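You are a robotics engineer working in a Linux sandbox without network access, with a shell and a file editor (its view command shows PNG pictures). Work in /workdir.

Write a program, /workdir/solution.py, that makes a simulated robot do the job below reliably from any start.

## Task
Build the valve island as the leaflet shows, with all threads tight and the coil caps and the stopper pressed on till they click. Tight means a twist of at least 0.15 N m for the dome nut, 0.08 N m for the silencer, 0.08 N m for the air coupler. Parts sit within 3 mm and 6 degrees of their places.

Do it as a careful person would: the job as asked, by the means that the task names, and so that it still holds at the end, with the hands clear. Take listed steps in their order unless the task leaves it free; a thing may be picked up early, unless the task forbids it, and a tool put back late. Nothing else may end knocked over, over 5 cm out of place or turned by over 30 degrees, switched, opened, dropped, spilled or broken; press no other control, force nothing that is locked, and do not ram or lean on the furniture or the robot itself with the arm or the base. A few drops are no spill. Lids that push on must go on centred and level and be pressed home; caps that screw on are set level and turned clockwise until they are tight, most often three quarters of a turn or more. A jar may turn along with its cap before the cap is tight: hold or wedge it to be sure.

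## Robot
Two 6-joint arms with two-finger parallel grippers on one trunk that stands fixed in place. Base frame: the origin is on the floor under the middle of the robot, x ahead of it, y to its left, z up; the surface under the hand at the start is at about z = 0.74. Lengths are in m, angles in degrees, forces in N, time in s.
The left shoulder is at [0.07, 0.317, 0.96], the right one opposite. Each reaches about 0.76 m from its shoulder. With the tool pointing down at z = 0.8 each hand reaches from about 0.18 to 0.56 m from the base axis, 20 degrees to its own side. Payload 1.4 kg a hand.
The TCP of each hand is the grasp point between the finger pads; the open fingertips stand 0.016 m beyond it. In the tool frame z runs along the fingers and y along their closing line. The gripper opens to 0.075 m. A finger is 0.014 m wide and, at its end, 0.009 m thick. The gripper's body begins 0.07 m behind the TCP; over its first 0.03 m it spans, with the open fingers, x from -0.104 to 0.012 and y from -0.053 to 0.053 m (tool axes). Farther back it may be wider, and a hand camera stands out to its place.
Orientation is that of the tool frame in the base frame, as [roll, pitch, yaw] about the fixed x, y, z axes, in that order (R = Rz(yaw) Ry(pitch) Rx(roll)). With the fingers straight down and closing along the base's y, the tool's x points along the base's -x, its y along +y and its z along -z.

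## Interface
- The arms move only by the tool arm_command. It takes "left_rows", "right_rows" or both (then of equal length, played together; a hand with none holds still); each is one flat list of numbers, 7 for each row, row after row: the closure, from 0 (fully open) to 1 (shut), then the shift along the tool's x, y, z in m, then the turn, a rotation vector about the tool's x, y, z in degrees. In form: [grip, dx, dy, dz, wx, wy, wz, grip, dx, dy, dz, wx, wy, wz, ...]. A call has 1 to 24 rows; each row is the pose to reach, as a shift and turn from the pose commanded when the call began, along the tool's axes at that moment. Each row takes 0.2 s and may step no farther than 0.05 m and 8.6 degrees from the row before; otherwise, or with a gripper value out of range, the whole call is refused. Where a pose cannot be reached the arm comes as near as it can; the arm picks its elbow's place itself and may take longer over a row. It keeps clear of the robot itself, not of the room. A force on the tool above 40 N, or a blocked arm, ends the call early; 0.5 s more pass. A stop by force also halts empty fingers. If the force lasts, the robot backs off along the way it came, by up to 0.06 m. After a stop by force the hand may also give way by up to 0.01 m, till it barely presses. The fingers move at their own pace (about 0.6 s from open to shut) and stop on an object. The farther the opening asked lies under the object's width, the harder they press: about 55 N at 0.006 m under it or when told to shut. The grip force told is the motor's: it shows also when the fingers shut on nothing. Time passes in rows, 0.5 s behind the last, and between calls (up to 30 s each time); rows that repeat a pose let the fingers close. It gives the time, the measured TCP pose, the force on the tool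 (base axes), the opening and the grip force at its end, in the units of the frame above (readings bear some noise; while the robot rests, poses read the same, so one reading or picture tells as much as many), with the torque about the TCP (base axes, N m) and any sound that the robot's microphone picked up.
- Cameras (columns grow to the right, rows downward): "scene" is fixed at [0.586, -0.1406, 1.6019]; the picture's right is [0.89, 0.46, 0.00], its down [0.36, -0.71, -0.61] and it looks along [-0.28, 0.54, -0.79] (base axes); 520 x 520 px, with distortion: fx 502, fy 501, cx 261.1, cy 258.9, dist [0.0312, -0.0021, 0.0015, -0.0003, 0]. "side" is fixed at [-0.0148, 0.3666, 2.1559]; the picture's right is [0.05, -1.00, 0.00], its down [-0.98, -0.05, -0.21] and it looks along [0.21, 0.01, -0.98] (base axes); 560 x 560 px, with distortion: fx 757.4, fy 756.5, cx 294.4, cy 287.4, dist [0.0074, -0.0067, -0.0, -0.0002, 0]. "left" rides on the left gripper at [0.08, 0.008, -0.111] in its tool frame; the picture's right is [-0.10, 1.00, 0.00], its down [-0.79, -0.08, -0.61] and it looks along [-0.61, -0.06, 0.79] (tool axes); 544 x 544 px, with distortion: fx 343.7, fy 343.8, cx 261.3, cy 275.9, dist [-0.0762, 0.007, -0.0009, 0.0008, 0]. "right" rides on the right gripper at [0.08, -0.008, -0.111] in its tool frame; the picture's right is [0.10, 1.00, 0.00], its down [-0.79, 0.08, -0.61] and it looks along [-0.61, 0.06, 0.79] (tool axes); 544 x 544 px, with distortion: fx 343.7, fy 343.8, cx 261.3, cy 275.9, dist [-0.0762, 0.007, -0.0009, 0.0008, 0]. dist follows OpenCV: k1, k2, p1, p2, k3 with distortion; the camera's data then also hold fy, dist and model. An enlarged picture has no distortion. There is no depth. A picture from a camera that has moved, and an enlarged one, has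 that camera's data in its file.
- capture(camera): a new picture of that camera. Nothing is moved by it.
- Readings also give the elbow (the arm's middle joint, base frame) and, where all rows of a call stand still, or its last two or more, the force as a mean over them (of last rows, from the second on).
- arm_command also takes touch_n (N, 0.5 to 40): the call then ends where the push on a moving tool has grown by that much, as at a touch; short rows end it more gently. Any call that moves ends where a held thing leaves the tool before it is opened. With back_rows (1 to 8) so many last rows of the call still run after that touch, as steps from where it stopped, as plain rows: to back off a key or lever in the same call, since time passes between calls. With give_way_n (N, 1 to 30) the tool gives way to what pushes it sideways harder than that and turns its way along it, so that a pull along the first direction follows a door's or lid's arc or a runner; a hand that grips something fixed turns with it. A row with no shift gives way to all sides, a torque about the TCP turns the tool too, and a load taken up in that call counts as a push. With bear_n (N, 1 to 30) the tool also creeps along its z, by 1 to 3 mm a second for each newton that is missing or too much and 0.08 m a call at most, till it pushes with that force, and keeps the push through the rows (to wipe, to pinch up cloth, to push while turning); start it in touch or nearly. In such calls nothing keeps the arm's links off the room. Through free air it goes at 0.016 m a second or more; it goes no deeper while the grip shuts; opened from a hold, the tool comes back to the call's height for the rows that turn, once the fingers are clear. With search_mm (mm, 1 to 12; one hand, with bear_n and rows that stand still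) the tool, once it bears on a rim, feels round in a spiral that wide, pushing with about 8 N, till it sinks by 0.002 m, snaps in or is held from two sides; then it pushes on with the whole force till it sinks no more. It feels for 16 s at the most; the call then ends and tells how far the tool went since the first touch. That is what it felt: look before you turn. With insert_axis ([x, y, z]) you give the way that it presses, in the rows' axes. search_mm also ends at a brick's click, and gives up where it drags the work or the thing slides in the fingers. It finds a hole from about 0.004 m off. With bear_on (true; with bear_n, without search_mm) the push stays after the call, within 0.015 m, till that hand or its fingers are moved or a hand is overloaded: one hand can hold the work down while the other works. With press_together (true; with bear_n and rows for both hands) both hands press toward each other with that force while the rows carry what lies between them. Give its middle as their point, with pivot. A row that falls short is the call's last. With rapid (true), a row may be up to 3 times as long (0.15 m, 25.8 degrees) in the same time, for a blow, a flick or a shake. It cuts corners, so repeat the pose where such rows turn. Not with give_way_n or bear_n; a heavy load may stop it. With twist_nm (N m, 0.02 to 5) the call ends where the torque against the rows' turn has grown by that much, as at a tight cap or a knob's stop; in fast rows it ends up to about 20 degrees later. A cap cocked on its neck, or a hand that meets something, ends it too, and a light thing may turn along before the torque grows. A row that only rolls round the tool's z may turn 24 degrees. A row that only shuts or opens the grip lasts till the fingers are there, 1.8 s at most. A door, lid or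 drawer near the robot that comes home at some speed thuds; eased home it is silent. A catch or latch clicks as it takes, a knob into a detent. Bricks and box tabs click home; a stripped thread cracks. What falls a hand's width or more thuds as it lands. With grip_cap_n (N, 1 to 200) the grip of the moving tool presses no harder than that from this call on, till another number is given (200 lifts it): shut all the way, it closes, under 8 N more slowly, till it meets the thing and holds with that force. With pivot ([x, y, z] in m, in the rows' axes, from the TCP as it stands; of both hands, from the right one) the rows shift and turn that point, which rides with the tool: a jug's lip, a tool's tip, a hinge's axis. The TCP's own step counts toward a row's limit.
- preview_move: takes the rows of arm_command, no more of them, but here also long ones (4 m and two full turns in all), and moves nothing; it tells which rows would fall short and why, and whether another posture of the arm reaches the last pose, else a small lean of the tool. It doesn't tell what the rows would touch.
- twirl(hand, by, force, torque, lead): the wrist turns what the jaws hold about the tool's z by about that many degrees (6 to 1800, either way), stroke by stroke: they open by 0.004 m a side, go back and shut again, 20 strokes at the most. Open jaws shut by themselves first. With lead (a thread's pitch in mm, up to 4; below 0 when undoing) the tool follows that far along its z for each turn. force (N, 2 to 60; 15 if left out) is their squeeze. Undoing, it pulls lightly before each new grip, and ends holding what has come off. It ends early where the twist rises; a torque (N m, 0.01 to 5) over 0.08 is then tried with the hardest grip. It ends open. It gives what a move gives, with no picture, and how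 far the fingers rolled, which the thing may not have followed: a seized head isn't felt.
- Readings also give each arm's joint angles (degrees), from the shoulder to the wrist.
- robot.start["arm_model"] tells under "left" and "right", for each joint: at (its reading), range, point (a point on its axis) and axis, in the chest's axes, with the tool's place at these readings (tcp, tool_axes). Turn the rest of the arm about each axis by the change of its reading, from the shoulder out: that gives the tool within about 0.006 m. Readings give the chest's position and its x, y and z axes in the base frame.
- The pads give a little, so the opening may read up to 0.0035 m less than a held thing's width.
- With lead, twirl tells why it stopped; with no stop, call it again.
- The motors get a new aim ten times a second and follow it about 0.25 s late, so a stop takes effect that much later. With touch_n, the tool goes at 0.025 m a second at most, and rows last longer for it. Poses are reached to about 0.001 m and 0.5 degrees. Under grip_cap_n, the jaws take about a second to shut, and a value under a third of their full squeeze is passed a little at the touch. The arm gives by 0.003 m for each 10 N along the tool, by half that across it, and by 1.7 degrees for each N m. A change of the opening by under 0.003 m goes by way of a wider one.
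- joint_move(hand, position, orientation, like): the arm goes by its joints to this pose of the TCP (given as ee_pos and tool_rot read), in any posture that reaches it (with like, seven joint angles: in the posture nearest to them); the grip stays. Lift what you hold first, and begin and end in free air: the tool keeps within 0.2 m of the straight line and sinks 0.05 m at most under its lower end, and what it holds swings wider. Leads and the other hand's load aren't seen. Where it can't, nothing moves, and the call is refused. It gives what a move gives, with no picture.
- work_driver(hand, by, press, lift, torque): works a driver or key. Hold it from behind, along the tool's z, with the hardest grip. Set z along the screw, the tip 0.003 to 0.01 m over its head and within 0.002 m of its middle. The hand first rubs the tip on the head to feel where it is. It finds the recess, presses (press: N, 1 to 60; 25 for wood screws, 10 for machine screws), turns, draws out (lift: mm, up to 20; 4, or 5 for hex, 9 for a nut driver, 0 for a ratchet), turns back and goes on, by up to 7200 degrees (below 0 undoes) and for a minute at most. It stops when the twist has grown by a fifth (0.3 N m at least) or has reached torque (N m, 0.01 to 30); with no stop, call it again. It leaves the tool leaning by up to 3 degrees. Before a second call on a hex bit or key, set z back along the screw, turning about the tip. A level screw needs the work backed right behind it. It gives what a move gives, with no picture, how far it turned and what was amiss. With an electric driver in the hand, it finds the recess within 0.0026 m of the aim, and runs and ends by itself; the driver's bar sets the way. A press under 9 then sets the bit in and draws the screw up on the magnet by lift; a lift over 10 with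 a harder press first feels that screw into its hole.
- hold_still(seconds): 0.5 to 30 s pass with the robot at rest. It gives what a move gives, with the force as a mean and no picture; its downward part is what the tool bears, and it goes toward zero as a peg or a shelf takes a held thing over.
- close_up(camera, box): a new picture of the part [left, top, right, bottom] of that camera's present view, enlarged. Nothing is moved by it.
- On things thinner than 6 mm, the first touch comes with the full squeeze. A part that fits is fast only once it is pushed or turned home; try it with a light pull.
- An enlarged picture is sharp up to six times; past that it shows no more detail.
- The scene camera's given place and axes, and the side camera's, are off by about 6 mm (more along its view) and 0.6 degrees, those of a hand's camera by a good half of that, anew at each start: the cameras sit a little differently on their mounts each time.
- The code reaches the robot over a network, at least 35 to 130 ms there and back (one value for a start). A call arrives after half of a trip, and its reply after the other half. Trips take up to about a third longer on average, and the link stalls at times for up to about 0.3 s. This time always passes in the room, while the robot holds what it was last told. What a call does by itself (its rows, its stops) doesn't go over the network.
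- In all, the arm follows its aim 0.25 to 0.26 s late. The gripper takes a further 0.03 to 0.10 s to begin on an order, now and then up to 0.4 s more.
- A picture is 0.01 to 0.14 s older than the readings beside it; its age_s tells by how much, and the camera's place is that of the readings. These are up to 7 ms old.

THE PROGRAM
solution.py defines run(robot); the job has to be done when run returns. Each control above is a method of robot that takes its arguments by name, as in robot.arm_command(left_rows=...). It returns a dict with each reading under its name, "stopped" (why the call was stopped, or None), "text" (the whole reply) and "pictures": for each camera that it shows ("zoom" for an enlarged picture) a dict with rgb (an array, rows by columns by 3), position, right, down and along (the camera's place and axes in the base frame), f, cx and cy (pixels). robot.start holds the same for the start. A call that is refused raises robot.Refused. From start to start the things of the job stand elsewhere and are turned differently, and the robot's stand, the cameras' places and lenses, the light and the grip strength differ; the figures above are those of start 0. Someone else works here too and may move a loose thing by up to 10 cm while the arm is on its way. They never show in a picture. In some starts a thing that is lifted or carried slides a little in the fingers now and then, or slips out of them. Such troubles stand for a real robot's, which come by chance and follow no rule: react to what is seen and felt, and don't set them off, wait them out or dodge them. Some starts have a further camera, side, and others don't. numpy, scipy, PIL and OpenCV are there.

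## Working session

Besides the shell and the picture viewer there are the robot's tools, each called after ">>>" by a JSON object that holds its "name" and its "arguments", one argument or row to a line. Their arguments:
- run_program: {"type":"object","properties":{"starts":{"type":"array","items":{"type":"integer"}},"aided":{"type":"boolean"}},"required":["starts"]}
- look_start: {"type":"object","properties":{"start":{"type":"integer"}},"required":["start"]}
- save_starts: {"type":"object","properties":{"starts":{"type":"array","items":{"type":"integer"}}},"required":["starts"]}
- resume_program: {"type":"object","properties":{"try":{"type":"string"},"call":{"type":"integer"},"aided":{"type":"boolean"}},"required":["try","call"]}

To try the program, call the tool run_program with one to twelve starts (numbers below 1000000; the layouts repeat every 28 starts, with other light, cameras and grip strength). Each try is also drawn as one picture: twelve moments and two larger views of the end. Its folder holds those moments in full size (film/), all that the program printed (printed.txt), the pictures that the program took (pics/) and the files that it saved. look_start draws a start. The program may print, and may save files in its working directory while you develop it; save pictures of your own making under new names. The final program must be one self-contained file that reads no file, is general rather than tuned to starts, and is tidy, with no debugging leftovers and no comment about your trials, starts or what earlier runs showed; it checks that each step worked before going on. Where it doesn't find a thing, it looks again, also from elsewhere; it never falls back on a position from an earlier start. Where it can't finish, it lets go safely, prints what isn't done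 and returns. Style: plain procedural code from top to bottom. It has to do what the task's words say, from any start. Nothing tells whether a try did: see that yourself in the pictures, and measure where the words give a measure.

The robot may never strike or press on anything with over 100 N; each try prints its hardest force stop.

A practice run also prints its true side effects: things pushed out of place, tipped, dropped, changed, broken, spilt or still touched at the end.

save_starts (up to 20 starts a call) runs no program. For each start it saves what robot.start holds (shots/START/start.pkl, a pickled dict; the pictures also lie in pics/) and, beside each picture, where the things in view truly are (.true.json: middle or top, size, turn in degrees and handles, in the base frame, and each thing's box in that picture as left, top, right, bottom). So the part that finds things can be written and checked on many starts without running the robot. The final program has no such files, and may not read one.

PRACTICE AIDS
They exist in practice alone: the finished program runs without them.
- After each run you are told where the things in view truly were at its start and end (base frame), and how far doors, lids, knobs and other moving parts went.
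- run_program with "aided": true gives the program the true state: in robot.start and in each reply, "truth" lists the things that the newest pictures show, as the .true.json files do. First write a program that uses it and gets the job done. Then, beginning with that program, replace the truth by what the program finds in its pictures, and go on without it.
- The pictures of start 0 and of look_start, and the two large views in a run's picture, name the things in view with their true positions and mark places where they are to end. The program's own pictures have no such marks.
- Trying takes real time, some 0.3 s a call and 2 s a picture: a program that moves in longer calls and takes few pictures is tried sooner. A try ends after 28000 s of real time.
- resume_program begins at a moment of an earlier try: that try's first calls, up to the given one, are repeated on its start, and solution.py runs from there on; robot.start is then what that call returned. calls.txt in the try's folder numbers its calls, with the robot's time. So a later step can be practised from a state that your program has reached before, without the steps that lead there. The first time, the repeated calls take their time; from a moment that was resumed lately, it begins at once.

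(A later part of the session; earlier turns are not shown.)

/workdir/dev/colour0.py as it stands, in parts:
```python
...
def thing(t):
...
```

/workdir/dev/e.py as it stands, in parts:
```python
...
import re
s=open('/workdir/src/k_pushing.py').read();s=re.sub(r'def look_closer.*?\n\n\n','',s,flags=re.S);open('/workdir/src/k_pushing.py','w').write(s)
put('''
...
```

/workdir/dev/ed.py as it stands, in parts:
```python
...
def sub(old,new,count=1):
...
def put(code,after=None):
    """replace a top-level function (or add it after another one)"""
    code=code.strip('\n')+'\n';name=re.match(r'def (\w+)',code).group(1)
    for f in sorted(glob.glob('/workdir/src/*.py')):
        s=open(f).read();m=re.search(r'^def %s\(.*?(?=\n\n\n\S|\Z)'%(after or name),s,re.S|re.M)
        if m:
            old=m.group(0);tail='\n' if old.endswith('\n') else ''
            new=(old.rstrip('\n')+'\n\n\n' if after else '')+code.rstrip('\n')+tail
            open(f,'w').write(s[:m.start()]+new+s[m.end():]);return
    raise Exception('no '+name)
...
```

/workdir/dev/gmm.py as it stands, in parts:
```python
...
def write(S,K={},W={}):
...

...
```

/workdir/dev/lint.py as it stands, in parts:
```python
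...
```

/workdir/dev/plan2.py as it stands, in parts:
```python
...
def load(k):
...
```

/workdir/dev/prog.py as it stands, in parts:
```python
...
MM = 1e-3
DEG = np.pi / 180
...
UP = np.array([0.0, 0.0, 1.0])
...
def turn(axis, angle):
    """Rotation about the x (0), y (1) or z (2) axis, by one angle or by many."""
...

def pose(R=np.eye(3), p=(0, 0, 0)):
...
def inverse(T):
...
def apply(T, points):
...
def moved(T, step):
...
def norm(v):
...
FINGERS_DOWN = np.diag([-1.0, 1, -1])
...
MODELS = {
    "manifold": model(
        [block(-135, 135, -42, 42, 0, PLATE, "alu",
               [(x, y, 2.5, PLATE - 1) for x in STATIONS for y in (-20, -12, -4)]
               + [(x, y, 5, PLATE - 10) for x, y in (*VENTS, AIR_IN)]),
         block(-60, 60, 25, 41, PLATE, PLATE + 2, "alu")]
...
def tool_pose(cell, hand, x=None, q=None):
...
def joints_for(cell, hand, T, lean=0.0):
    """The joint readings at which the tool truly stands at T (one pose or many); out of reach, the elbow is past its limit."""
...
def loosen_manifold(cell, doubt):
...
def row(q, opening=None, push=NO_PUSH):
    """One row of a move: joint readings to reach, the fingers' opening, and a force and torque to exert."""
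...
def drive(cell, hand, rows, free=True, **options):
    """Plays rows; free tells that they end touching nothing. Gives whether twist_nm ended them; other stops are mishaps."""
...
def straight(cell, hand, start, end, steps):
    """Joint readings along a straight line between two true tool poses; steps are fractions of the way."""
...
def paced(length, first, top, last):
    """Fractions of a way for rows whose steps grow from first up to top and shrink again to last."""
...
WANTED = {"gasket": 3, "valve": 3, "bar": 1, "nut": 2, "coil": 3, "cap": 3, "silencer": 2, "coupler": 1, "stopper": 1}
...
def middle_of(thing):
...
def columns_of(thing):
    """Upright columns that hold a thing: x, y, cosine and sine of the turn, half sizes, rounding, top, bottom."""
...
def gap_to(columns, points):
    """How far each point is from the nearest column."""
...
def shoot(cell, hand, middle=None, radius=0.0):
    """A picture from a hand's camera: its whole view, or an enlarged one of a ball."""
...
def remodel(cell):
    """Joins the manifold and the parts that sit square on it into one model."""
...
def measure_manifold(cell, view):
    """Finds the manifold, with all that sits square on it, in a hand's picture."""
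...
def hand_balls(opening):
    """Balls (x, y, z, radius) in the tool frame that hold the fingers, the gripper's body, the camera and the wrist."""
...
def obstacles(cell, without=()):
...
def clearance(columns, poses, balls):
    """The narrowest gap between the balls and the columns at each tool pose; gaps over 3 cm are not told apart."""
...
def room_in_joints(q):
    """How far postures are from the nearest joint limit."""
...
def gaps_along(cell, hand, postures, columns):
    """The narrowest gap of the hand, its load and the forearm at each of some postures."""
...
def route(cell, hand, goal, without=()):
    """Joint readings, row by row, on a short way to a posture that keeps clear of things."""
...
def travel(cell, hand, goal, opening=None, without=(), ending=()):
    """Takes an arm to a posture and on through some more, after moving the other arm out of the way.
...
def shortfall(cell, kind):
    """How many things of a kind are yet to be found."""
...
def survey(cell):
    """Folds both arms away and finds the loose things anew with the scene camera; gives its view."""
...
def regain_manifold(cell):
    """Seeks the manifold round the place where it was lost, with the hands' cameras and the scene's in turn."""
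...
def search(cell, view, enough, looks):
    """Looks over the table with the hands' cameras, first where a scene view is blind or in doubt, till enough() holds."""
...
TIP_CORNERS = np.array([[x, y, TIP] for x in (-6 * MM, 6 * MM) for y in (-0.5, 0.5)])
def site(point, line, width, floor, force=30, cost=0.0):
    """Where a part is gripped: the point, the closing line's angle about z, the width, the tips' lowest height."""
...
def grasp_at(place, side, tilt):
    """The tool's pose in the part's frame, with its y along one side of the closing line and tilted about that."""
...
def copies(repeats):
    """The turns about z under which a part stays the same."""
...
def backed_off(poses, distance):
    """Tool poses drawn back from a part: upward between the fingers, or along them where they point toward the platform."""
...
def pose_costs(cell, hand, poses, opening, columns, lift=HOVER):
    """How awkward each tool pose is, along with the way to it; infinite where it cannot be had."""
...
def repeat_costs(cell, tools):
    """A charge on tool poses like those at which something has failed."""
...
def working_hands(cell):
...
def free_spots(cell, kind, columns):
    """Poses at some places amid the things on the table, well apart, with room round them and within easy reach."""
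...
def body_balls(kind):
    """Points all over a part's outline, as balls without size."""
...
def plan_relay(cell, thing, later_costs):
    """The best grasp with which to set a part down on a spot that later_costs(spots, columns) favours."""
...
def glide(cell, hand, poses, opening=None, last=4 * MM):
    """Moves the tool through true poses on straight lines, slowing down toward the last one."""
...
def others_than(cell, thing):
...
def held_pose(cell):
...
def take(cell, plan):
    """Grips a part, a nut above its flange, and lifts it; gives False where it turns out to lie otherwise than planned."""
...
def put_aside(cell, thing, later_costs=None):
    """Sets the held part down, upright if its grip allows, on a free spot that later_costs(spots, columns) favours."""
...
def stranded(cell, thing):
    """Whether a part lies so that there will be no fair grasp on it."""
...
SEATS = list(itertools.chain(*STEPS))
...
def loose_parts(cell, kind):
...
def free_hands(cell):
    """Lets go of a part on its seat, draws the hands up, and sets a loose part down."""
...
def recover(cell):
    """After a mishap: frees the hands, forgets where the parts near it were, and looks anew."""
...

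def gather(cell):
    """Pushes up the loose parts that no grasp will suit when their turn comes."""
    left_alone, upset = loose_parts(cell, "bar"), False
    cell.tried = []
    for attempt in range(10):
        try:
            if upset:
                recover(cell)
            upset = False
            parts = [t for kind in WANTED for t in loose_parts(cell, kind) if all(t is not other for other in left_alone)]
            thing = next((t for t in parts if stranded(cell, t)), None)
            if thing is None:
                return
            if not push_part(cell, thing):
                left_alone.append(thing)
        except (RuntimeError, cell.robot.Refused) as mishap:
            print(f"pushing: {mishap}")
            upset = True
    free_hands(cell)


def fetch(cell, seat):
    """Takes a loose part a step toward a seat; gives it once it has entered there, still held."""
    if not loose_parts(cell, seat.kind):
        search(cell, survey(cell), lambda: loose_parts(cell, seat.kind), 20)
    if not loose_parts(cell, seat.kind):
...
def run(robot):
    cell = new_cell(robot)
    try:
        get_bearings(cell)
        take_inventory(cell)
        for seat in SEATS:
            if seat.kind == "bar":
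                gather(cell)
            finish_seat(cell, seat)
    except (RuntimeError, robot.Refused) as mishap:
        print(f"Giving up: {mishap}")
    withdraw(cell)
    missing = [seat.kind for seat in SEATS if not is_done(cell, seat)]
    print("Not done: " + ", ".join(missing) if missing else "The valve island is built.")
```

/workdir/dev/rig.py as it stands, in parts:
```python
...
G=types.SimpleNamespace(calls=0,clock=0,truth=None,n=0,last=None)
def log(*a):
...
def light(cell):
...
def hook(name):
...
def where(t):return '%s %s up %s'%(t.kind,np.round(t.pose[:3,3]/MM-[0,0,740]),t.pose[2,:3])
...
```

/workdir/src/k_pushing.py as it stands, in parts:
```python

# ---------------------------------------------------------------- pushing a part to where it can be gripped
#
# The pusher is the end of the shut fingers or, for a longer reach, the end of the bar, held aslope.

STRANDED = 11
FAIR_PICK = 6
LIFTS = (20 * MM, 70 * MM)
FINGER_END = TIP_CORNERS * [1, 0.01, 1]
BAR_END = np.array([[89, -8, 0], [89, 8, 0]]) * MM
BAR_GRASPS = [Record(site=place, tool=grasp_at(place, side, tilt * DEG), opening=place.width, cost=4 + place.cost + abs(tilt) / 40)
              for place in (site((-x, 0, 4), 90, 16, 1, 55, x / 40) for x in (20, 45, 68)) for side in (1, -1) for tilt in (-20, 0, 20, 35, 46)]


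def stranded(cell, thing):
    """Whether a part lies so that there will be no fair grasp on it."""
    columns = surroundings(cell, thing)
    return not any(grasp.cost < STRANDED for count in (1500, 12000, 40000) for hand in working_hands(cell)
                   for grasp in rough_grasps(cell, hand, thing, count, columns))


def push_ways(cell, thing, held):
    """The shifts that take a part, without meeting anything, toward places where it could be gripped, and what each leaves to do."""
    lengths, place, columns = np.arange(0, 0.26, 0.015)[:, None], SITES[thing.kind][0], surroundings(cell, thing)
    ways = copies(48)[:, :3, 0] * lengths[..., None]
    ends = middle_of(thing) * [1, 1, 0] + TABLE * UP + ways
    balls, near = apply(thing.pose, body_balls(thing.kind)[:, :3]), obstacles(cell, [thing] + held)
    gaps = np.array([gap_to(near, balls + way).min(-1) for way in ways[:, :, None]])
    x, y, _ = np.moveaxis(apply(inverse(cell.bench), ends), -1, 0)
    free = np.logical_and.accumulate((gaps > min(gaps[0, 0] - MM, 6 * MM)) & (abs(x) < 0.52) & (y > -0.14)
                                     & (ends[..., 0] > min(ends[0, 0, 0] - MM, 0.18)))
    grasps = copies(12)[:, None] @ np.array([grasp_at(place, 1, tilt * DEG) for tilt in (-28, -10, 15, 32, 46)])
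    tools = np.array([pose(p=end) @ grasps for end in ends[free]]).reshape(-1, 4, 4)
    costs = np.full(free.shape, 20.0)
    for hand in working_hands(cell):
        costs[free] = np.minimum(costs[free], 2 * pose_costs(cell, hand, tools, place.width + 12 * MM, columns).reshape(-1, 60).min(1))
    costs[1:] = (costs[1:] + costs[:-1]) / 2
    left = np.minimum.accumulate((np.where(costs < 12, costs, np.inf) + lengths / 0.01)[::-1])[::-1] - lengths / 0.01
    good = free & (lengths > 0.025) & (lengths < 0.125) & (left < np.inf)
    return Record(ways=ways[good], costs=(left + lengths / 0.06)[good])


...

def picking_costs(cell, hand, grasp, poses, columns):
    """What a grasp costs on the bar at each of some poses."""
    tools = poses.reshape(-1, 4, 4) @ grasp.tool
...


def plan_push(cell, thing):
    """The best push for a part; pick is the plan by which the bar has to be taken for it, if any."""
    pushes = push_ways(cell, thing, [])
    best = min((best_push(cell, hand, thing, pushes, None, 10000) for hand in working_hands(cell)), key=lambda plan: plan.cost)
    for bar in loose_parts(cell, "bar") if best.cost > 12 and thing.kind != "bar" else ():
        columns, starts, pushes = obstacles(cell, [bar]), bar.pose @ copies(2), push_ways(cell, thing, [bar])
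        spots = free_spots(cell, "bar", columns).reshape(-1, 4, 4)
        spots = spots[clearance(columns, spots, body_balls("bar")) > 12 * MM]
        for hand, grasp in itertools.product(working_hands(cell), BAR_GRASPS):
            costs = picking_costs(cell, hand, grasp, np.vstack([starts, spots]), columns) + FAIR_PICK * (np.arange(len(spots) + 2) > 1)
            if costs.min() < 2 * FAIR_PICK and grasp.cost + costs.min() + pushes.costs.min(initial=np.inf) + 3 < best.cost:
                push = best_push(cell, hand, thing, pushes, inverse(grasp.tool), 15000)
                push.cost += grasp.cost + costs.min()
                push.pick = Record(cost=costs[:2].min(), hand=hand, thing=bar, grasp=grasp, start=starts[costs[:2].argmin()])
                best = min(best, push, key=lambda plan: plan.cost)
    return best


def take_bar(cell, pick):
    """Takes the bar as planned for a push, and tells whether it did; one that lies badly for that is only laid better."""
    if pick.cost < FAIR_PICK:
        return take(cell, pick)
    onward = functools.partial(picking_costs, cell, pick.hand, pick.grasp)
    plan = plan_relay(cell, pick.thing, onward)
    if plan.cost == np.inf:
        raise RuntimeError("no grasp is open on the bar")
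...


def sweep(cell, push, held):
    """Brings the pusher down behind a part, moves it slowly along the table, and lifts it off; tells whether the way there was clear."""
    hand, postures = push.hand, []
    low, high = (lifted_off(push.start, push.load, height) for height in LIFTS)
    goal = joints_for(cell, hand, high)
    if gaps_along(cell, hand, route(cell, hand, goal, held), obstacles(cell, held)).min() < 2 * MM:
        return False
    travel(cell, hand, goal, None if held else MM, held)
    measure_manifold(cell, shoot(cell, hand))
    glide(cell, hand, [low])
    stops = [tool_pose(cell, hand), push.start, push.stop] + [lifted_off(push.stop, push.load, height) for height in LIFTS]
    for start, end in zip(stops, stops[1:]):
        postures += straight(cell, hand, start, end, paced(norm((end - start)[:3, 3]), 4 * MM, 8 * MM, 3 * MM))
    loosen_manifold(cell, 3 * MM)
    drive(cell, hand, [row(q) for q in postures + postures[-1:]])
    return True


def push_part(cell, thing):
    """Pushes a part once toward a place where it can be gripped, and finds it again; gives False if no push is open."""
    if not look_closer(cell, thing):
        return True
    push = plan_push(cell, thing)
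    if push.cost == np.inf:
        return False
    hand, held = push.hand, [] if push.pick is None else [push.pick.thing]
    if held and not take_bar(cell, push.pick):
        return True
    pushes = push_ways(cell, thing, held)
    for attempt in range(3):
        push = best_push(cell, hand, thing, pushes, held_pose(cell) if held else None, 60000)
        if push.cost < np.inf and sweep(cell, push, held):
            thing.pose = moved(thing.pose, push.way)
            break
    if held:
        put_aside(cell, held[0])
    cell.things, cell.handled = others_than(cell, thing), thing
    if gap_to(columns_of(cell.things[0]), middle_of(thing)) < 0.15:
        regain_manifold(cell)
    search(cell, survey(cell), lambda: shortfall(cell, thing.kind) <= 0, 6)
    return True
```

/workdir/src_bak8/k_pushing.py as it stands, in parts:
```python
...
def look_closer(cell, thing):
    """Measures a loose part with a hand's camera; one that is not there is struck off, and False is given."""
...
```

```bash
cd /workdir; python - <<'E'
import re
s=open('src/k_pushing.py').read()
keep=lambda n:re.search(r'^def %s\(.*?(?=\n\n\n\S|\Z)'%n,s,re.S|re.M).group(0).rstrip('\n')
new='''

# ---------------------------------------------------------------- pushing a part to where it can be gripped
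#
# The pusher is the end of the shut fingers or, for a longer reach, the end of the bar, held aslope.
# Its path has six poses: high and low over the start, the start, the stop, low and high over the stop.

STRANDED = 11
FAIR_PICK = 6
FINGER_END = TIP_CORNERS * [1, 0.01, 1]
BAR_END = np.array([[89, -8, 0], [89, 8, 0]]) * MM
BAR_GRASPS = [Record(site=place, tool=grasp_at(place, side, tilt * DEG), opening=place.width, cost=4 + place.cost + abs(tilt) / 40)
              for place in (site((-x, 0, 4), 90, 16, 1, 55, x / 40) for x in (20, 45, 70)) for side in (1, -1) for tilt in (-30, -15, 0, 20, 35, 47)]


'''+keep('stranded')+'\n\n\n'+keep('push_ways')+'''


def strew_pushes(random, thing, ways, held, count):
    """Random paths for the fingers, or for the held bar, that push a part along some ways; each with its cost and its way."""
    k = random.integers(len(ways.ways), size=count)
    ahead, askew = ways.ways[k] / norm(ways.ways[k])[:, None], random.normal(0, 12, count) * DEG
    quarters = random.integers(-1, 2 if held else 3, count)
    pitch, roll = random.uniform(*([(4, -36), (40, 36)] if held else [(-55, -30), (35, 30)]), (count, 2)).T * DEG
    R = turn(2, np.arctan2(ahead[:, 1], ahead[:, 0]) + askew + quarters * np.pi / 2) @ turn(1, pitch) @ turn(0, roll)
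    R, end = (R, BAR_END) if held else (R @ FINGERS_DOWN, FINGER_END)
    corners, middle = apply(thing.pose, MODELS[thing.kind].corners), middle_of(thing)
    height, run_up = np.ptp(corners[:, 2]), random.uniform(8 * MM, 22 * MM, count)
    places = middle + ahead * (((corners - middle) @ ahead.T).min(0) - 9 * MM - run_up)[:, None] - R @ end.mean(0)
    costs = ways.costs[k] + 6 * abs(np.sin(2 * askew)) + 2 * abs(roll)
    if held:
        overlap = np.minimum(random.uniform(10 * MM, 28 * MM, count), 0.45 * height / np.sin(pitch)) * abs(quarters)
        places += R[:, :, 0] * overlap[:, None]
        costs += 3 * pitch + 4 * np.exp(-overlap / (12 * MM))
    places[:, 2] = corners[:, 2].min() + np.clip(0.6 * height - 11 * MM, -5 * MM, MM) - (R[:, 2] @ end.T).min(1)
    ends = np.stack([pose(R, places), pose(R, places + ways.ways[k] + ahead * run_up[:, None])], 1)
    if held:
        low, high = moved(ends, 22 * MM * UP), moved(ends, [np.clip(0.42 - middle[0], -40 * MM, 45 * MM), 0, 65 * MM])
    else:
        low, high = backed_off(ends, 30 * MM), backed_off(ends, 70 * MM)
    return Record(paths=np.stack([high[:, 0], low[:, 0], ends[:, 0], ends[:, 1], low[:, 1], high[:, 1]], 1), costs=costs, ways=ways.ways[k])


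def path_costs(cell, thing, held, paths, balls):
    """A charge for the narrowest gap that some balls have along each path; the part itself counts only on the way in."""
    columns, gaps = obstacles(cell, [thing] + held), np.ones(len(paths))
    for stage in (2, 3, 2.5, 1, 0, 4, 5, 2.2, 2.8, 2.1, 2.35, 2.65, 2.9, 0.5, 4.5):
        good, k = gaps > 2 * MM, min(int(stage), 4)
        poses = paths[good, k] + (paths[good, k + 1] - paths[good, k]) * (stage - k)
        gaps[good] = np.minimum(gaps[good], clearance(np.vstack([columns, columns_of(thing)]) if stage <= 2 else columns, poses, balls))
    return np.where(gaps > 2 * MM, 14 * np.exp(-abs(gaps) / (5 * MM)), np.inf)


def open_pushes(cell, thing, held):
    """Random pushes on which the held bar meets nothing else, the cheapest first, or None."""
    ways = push_ways(cell, thing, held)
    if not len(ways.ways):
        return None
    many = strew_pushes(cell.random, thing, ways, held, 30000)
    if held:
        many.costs += path_costs(cell, thing, held, many.paths, body_balls("bar"))
    k = np.argsort(many.costs)[:np.isfinite(many.costs).sum()]
    return Record(paths=many.paths[k], costs=many.costs[k], ways=many.ways[k]) if len(k) else None


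def best_push(cell, hand, thing, pushes, held, tool, limit=np.inf):
    """The best of some pushes for a hand whose pose in the pusher's frame is tool, if it costs less than the limit."""
    best, opening, columns = Record(cost=np.inf), 16 * MM * len(held), obstacles(cell, [thing] + held)
    some = np.flatnonzero(pushes.costs + 2.5 < limit)
    for stage in (2, 3, 0, 5):
        some = some[room_in_joints(joints_for(cell, hand, pushes.paths[some, stage] @ tool)) > 0]
    for k in np.split(some, range(300, len(some), 300)):
        if not len(k) or pushes.costs[k[0]] + 2.5 >= limit:
            break
        paths = pushes.paths[k] @ tool
        costs = pushes.costs[k] + repeat_costs(cell, paths[:, 2])
        for stage, weight in ((2, 0.7), (3, 0.7), (0, 0.3), (5, 0.3)):
            costs[costs < limit] += weight * pose_costs(cell, hand, paths[costs < limit, stage], opening, columns, 0)
        costs[costs < limit] += path_costs(cell, thing, held, paths[costs < limit], hand_balls(opening))
        i = costs.argmin()
        if costs[i] < limit:
            best, limit = Record(cost=costs[i], hand=hand, path=paths[i], way=pushes.ways[k[i]], pushes=pushes, pick=None), costs[i]
    return best


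'''+keep('picking_costs')+'''


def plan_push(cell, thing):
    """The best push for a part; pick is the plan by which the bar has to be taken for it, if any."""
    best, pushes = Record(cost=np.inf), open_pushes(cell, thing, [])
    for hand in working_hands(cell) if pushes else ():
        best = min(best, best_push(cell, hand, thing, pushes, [], np.eye(4), best.cost), key=lambda plan: plan.cost)
    for bar in loose_parts(cell, "bar") if best.cost > 16 and thing.kind != "bar" else ():
        columns, starts, pushes = obstacles(cell, [bar]), bar.pose @ copies(2), open_pushes(cell, thing, [bar])
        spots = free_spots(cell, "bar", columns).reshape(-1, 4, 4)
        spots = spots[clearance(columns, spots, body_balls("bar")) > 12 * MM]
        for hand, grasp in itertools.product(working_hands(cell), BAR_GRASPS) if pushes else ():
            costs = picking_costs(cell, hand, grasp, np.vstack([starts, spots]), columns) + FAIR_PICK * (np.arange(len(spots) + 2) > 1)
            if costs.min() < 2 * FAIR_PICK:
                push = best_push(cell, hand, thing, pushes, [bar], grasp.tool, best.cost - grasp.cost - costs.min())
                push.cost += grasp.cost + costs.min()
                push.pick = Record(cost=costs[:2].min(), hand=hand, thing=bar, grasp=grasp, start=starts[costs[:2].argmin()])
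                best = min(best, push, key=lambda plan: plan.cost)
    return best


'''+keep('take_bar')+'''


def sweep(cell, push, held):
    """Brings the pusher down behind a part, moves it slowly along the table, and lifts it off; tells whether the way there was clear."""
    hand, postures = push.hand, []
    goal = joints_for(cell, hand, push.path[0])
    cell.tried.append(push.path[2])
    if gaps_along(cell, hand, route(cell, hand, goal, held), obstacles(cell, held)).min() < 2 * MM:
        return False
    travel(cell, hand, goal, None if held else MM, held)
    measure_manifold(cell, shoot(cell, hand))
    glide(cell, hand, push.path[1:2])
    stops = [tool_pose(cell, hand), *push.path[2:]]
    for start, end in zip(stops, stops[1:]):
        postures += straight(cell, hand, start, end, paced(norm((end - start)[:3, 3]), 4 * MM, 8 * MM, 3 * MM))
    loosen_manifold(cell, 3 * MM)
    drive(cell, hand, [row(q) for q in postures + postures[-1:]])
    return True


def push_part(cell, thing):
    """Pushes a part once toward a place where it can be gripped, and finds it again; gives False if no push is open."""
    if not look_closer(cell, thing):
        return True
    plan = plan_push(cell, thing)
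    if plan.cost == np.inf:
        return False
    held = [] if plan.pick is None else [plan.pick.thing]
    if held and not take_bar(cell, plan.pick):
        return True
    for attempt in range(3):
        push = best_push(cell, plan.hand, thing, plan.pushes, held, inverse(held_pose(cell)) if held else np.eye(4))
        if push.cost < np.inf and sweep(cell, push, held):
            thing.pose = moved(thing.pose, push.way)
            break
    if held:
        put_aside(cell, held[0])
    cell.things, cell.handled = others_than(cell, thing), thing
    if gap_to(columns_of(cell.things[0]), middle_of(thing)) < 0.15:
        regain_manifold(cell)
    search(cell, survey(cell), lambda: shortfall(cell, thing.kind) <= 0, 6)
    return True
'''
new=new.replace("glide(cell, hand, push.path[1:2])","glide(cell, hand, [push.path[1]])")
open('src/k_pushing.py','w').write(new)
E
cd dev; python lint.py; cd ..
sed -i "s/^    log('SWEEP cost.*/    log('SWEEP cost %.1f'%P.cost,np.round(P.way\/MM),'tilt %.0f'%(np.arccos(-P.path[2][2,2])\/DEG),'slope %.0f'%(-np.arcsin((P.path[2]@held_pose(cell))[2,0])\/DEG));return f(cell,P,held)/" dev/rig.py
cat > dev/t.py <<'E'
from top import *
import glob,time
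def show(c,th):
    t=time.process_time();P=plan_push(c,th)
    print(th.kind,np.round(th.pose[:2,3]/MM),'cost %.1f'%P.cost,*(() if P.cost==np.inf else (P.hand,np.round(P.way/MM),'tilt %.0f'%(np.arccos(-P.path[2][2,2])/DEG),np.round(joints_for(c,P.hand,P.path[2])/DEG),'fingers' if P.pick is None else 'bar x%.0f gcost %.1f pick %.1f'%(P.pick.grasp.site.point[0]/MM,P.pick.grasp.cost,P.pick.cost))),'t %.0f'%(time.process_time()-t),flush=True)
def near(c,k,p):return min(loose_parts(c,k),key=lambda t:norm(t.pose[:2,3]-np.array(p)*MM))
for f,k,p in (('032_start70/push238','nut',(726,6)),('031_start0/push37','nut',(150,330)),('031_start2/push56','gasket',(165,337)),('031_start26/push57','stopper',(727,0))):
    c=pickle.load(open('/workdir/runs/%s.pkl'%f,'rb'));remodel(c)
    for a in c.arms.values():a.__dict__.setdefault('easy_elbow',40*DEG)
    show(c,near(c,k,p))
E
OMP_NUM_THREADS=1 timeout 500 python dev/t.py 2>&1 | cut -c1-150
```

```text
unused ['run'] 3141 lines
nut [726.   6.] cost 24.6 left [-27. 101.   0.] tilt 34 [-27.  69.  37.  39.  -7.  58.] bar x-70 gcost 6.9 pick 0.2 t 7
nut [150. 330.] cost 26.2 left [  0. 120.   0.] tilt 20 [  5. -16. 150.  23.  -9.  -6.] bar x-70 gcost 6.1 pick 1.8 t 7
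gasket [165. 337.] cost 33.9 left [  0. 120.   0.] tilt 35 [ -7.  16. 134.  58. -21.  95.] bar x-70 gcost 6.2 pick 0.4 t 9
stopper [727.  -8.] cost 25.1 left [-64. -64.   0.] tilt 36 [-22.  69.  40.  35.   7. -45.] bar x-70 gcost 6.9 pick 30.0 t 13
```

```bash
cd /workdir; cat > dev/e.py <<'E'
from ed import *
put('''
def bring_nearer(cell, thing):
    """Moves a stranded part by a poor grasp, or else pushes it; gives False if neither is open."""
    onward = functools.partial(onward_costs, cell, next(seat for seat in SEATS if seat.kind == thing.kind))
    plan = plan_relay(cell, thing, onward)
    if plan.cost == np.inf or plan.grasp.cost > POOR_GRASP:
        return push_part(cell, thing)
    if take(cell, plan):
        put_aside(cell, thing, onward)
    return True
''','recheck')
put('''
def gather(cell):
    """While the bar is still free to push with, finds all parts, and brings up those that no grasp will suit when their turn comes."""
    left_alone, upset, sought = loose_parts(cell, "bar"), False, False
    complete = lambda: all(shortfall(cell, kind) <= 0 for kind in WANTED)
    cell.tried = []
    for attempt in range(10):
        try:
            if upset:
                recover(cell)
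            upset = False
            if not sought and not complete():
                sought = True
                search(cell, survey(cell), complete, 14)
            parts = [t for kind in WANTED if kind != "bar" for t in loose_parts(cell, kind) if all(t is not other for other in left_alone)]
            thing = next((t for t in parts if stranded(cell, t)), None)
            if thing is None:
                return
            if not bring_nearer(cell, thing):
                left_alone.append(thing)
        except (RuntimeError, cell.robot.Refused) as mishap:
            print(f"gathering: {mishap}")
            upset = True
    free_hands(cell)
''')
sub('left_alone, upset, sought = loose_parts(cell, "bar"), False, False','left_alone, upset, sought = [], False, False')
sub('''            if seat.kind == "bar":
                gather(cell)''','''            if seat is SEATS[0] or seat.kind == "bar":
                gather(cell)''')
sub('FAIR_PICK = 6\n','POOR_GRASP = 16\nFAIR_PICK = 6\n')
E
cd dev; python e.py; python lint.py; cd ..; grep -n "^WANTED\|^SEARCH_ORDER" -A2 src/*.py | cut -c1-220
cat >> dev/rig.py <<'E'
@hook('bring_nearer')
def _(f,cell,thing):
    log('WORK near',where(thing));keep('near%d'%G.calls,light(cell))
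    try:return f(cell,thing)
    except Exception as e:
        log('MISHAP',repr(e),'in',[x.name for x in traceback.extract_tb(e.__traceback__) if x.name not in('_','<lambda>')][1:]);raise
@hook('take')
def _(f,cell,p):
    if time.process_time()>LIMIT:raise KeyError('CPU limit')
    log(' take',p.thing.kind,p.hand,'gcost %.1f'%p.grasp.cost);return f(cell,p)
@hook('survey')
def _(f,cell):
    if time.process_time()>LIMIT:raise KeyError('CPU limit')
    return f(cell)
LIMIT=900
E
cat dev/sm.py
```

```text
unused ['run'] 3157 lines
src/g_finding.py:5:WANTED = {"gasket": 3, "valve": 3, "bar": 1, "nut": 2, "coil": 3, "cap": 3, "silencer": 2, "coupler": 1, "stopper": 1}
src/g_finding.py-6-SUPPORTS = ("long rest", "wide rest", "holder")
src/g_finding.py:7:SEARCH_ORDER = (("long rest", "wide rest", "holder", "driver"),
src/g_finding.py-8-                ("gasket", "valve", "coil", "cap", "silencer", "coupler", "stopper"), ("gasket", "cap", "nut", "bar"))
src/g_finding.py-9-
# sm.py RUN [-v] : one compact account per start
import sys,glob,re
for d in sorted(glob.glob('/workdir/runs/%s*'%sys.argv[1])):
    try:L=open(d+'/log.txt').read().split('\n')
    except Exception:continue
    s='';seat='';ev=[];t0=0;t=0;strokes=0
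    for l in L:
        m=re.match(r'\[(\d+) (\d+)/(\d+)/(\d+)\] (.*)',l)
        if not m:
            if l.strip():ev.append(l.strip()[:100])
            continue
        c,t,x=int(m[1]),int(m[2]),m[5].strip();last=m
        if x.startswith('WORK'):seat=x.split()[1]
        elif x.startswith('plan') and 'relay' in x:ev.append('r%.0f'%float(x.split()[4]))
        elif x.startswith('no plan'):pass
        elif x.startswith('MISHAP'):ev.append('!%d %s<%s>'%(c,re.sub(r'.*Error\(.|.\) in.*','',x)[:46],','.join(re.findall(r"'(\w+)'",x.split(' in [')[-1])[-3:-1])))
        elif x.startswith('HEARD') and 'snap' not in x:ev.append('%d%s'%(c,x[5:]))
        elif x.startswith('ENTERED') and int(x.split()[3])>1:ev.append('e'+x.split()[3])
        elif x.startswith('STOCK') and seat:ev.append('s')
        elif x.startswith('turned'):strokes+=1;tot=x.split()[3]
        elif x.startswith('DONE') or x.startswith('OPENED'):
            if strokes:ev.append('%dx%s'%(strokes,tot))
            s+=' %s%s'%(seat[:3] or 'open%d'%t,'(%s)'%re.sub(r'( s){3,}',' s..',' '.join(ev)) if ev else '');ev=[];t0=t;strokes=0
    print(d.split('/')[-1],'t=%s/%s/%s'%(last[2],last[3],last[4]),s,('| '+seat+' '+re.sub(r'( s){3,}',' s..',' '.join(ev)))[:700] if ev else '')
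```

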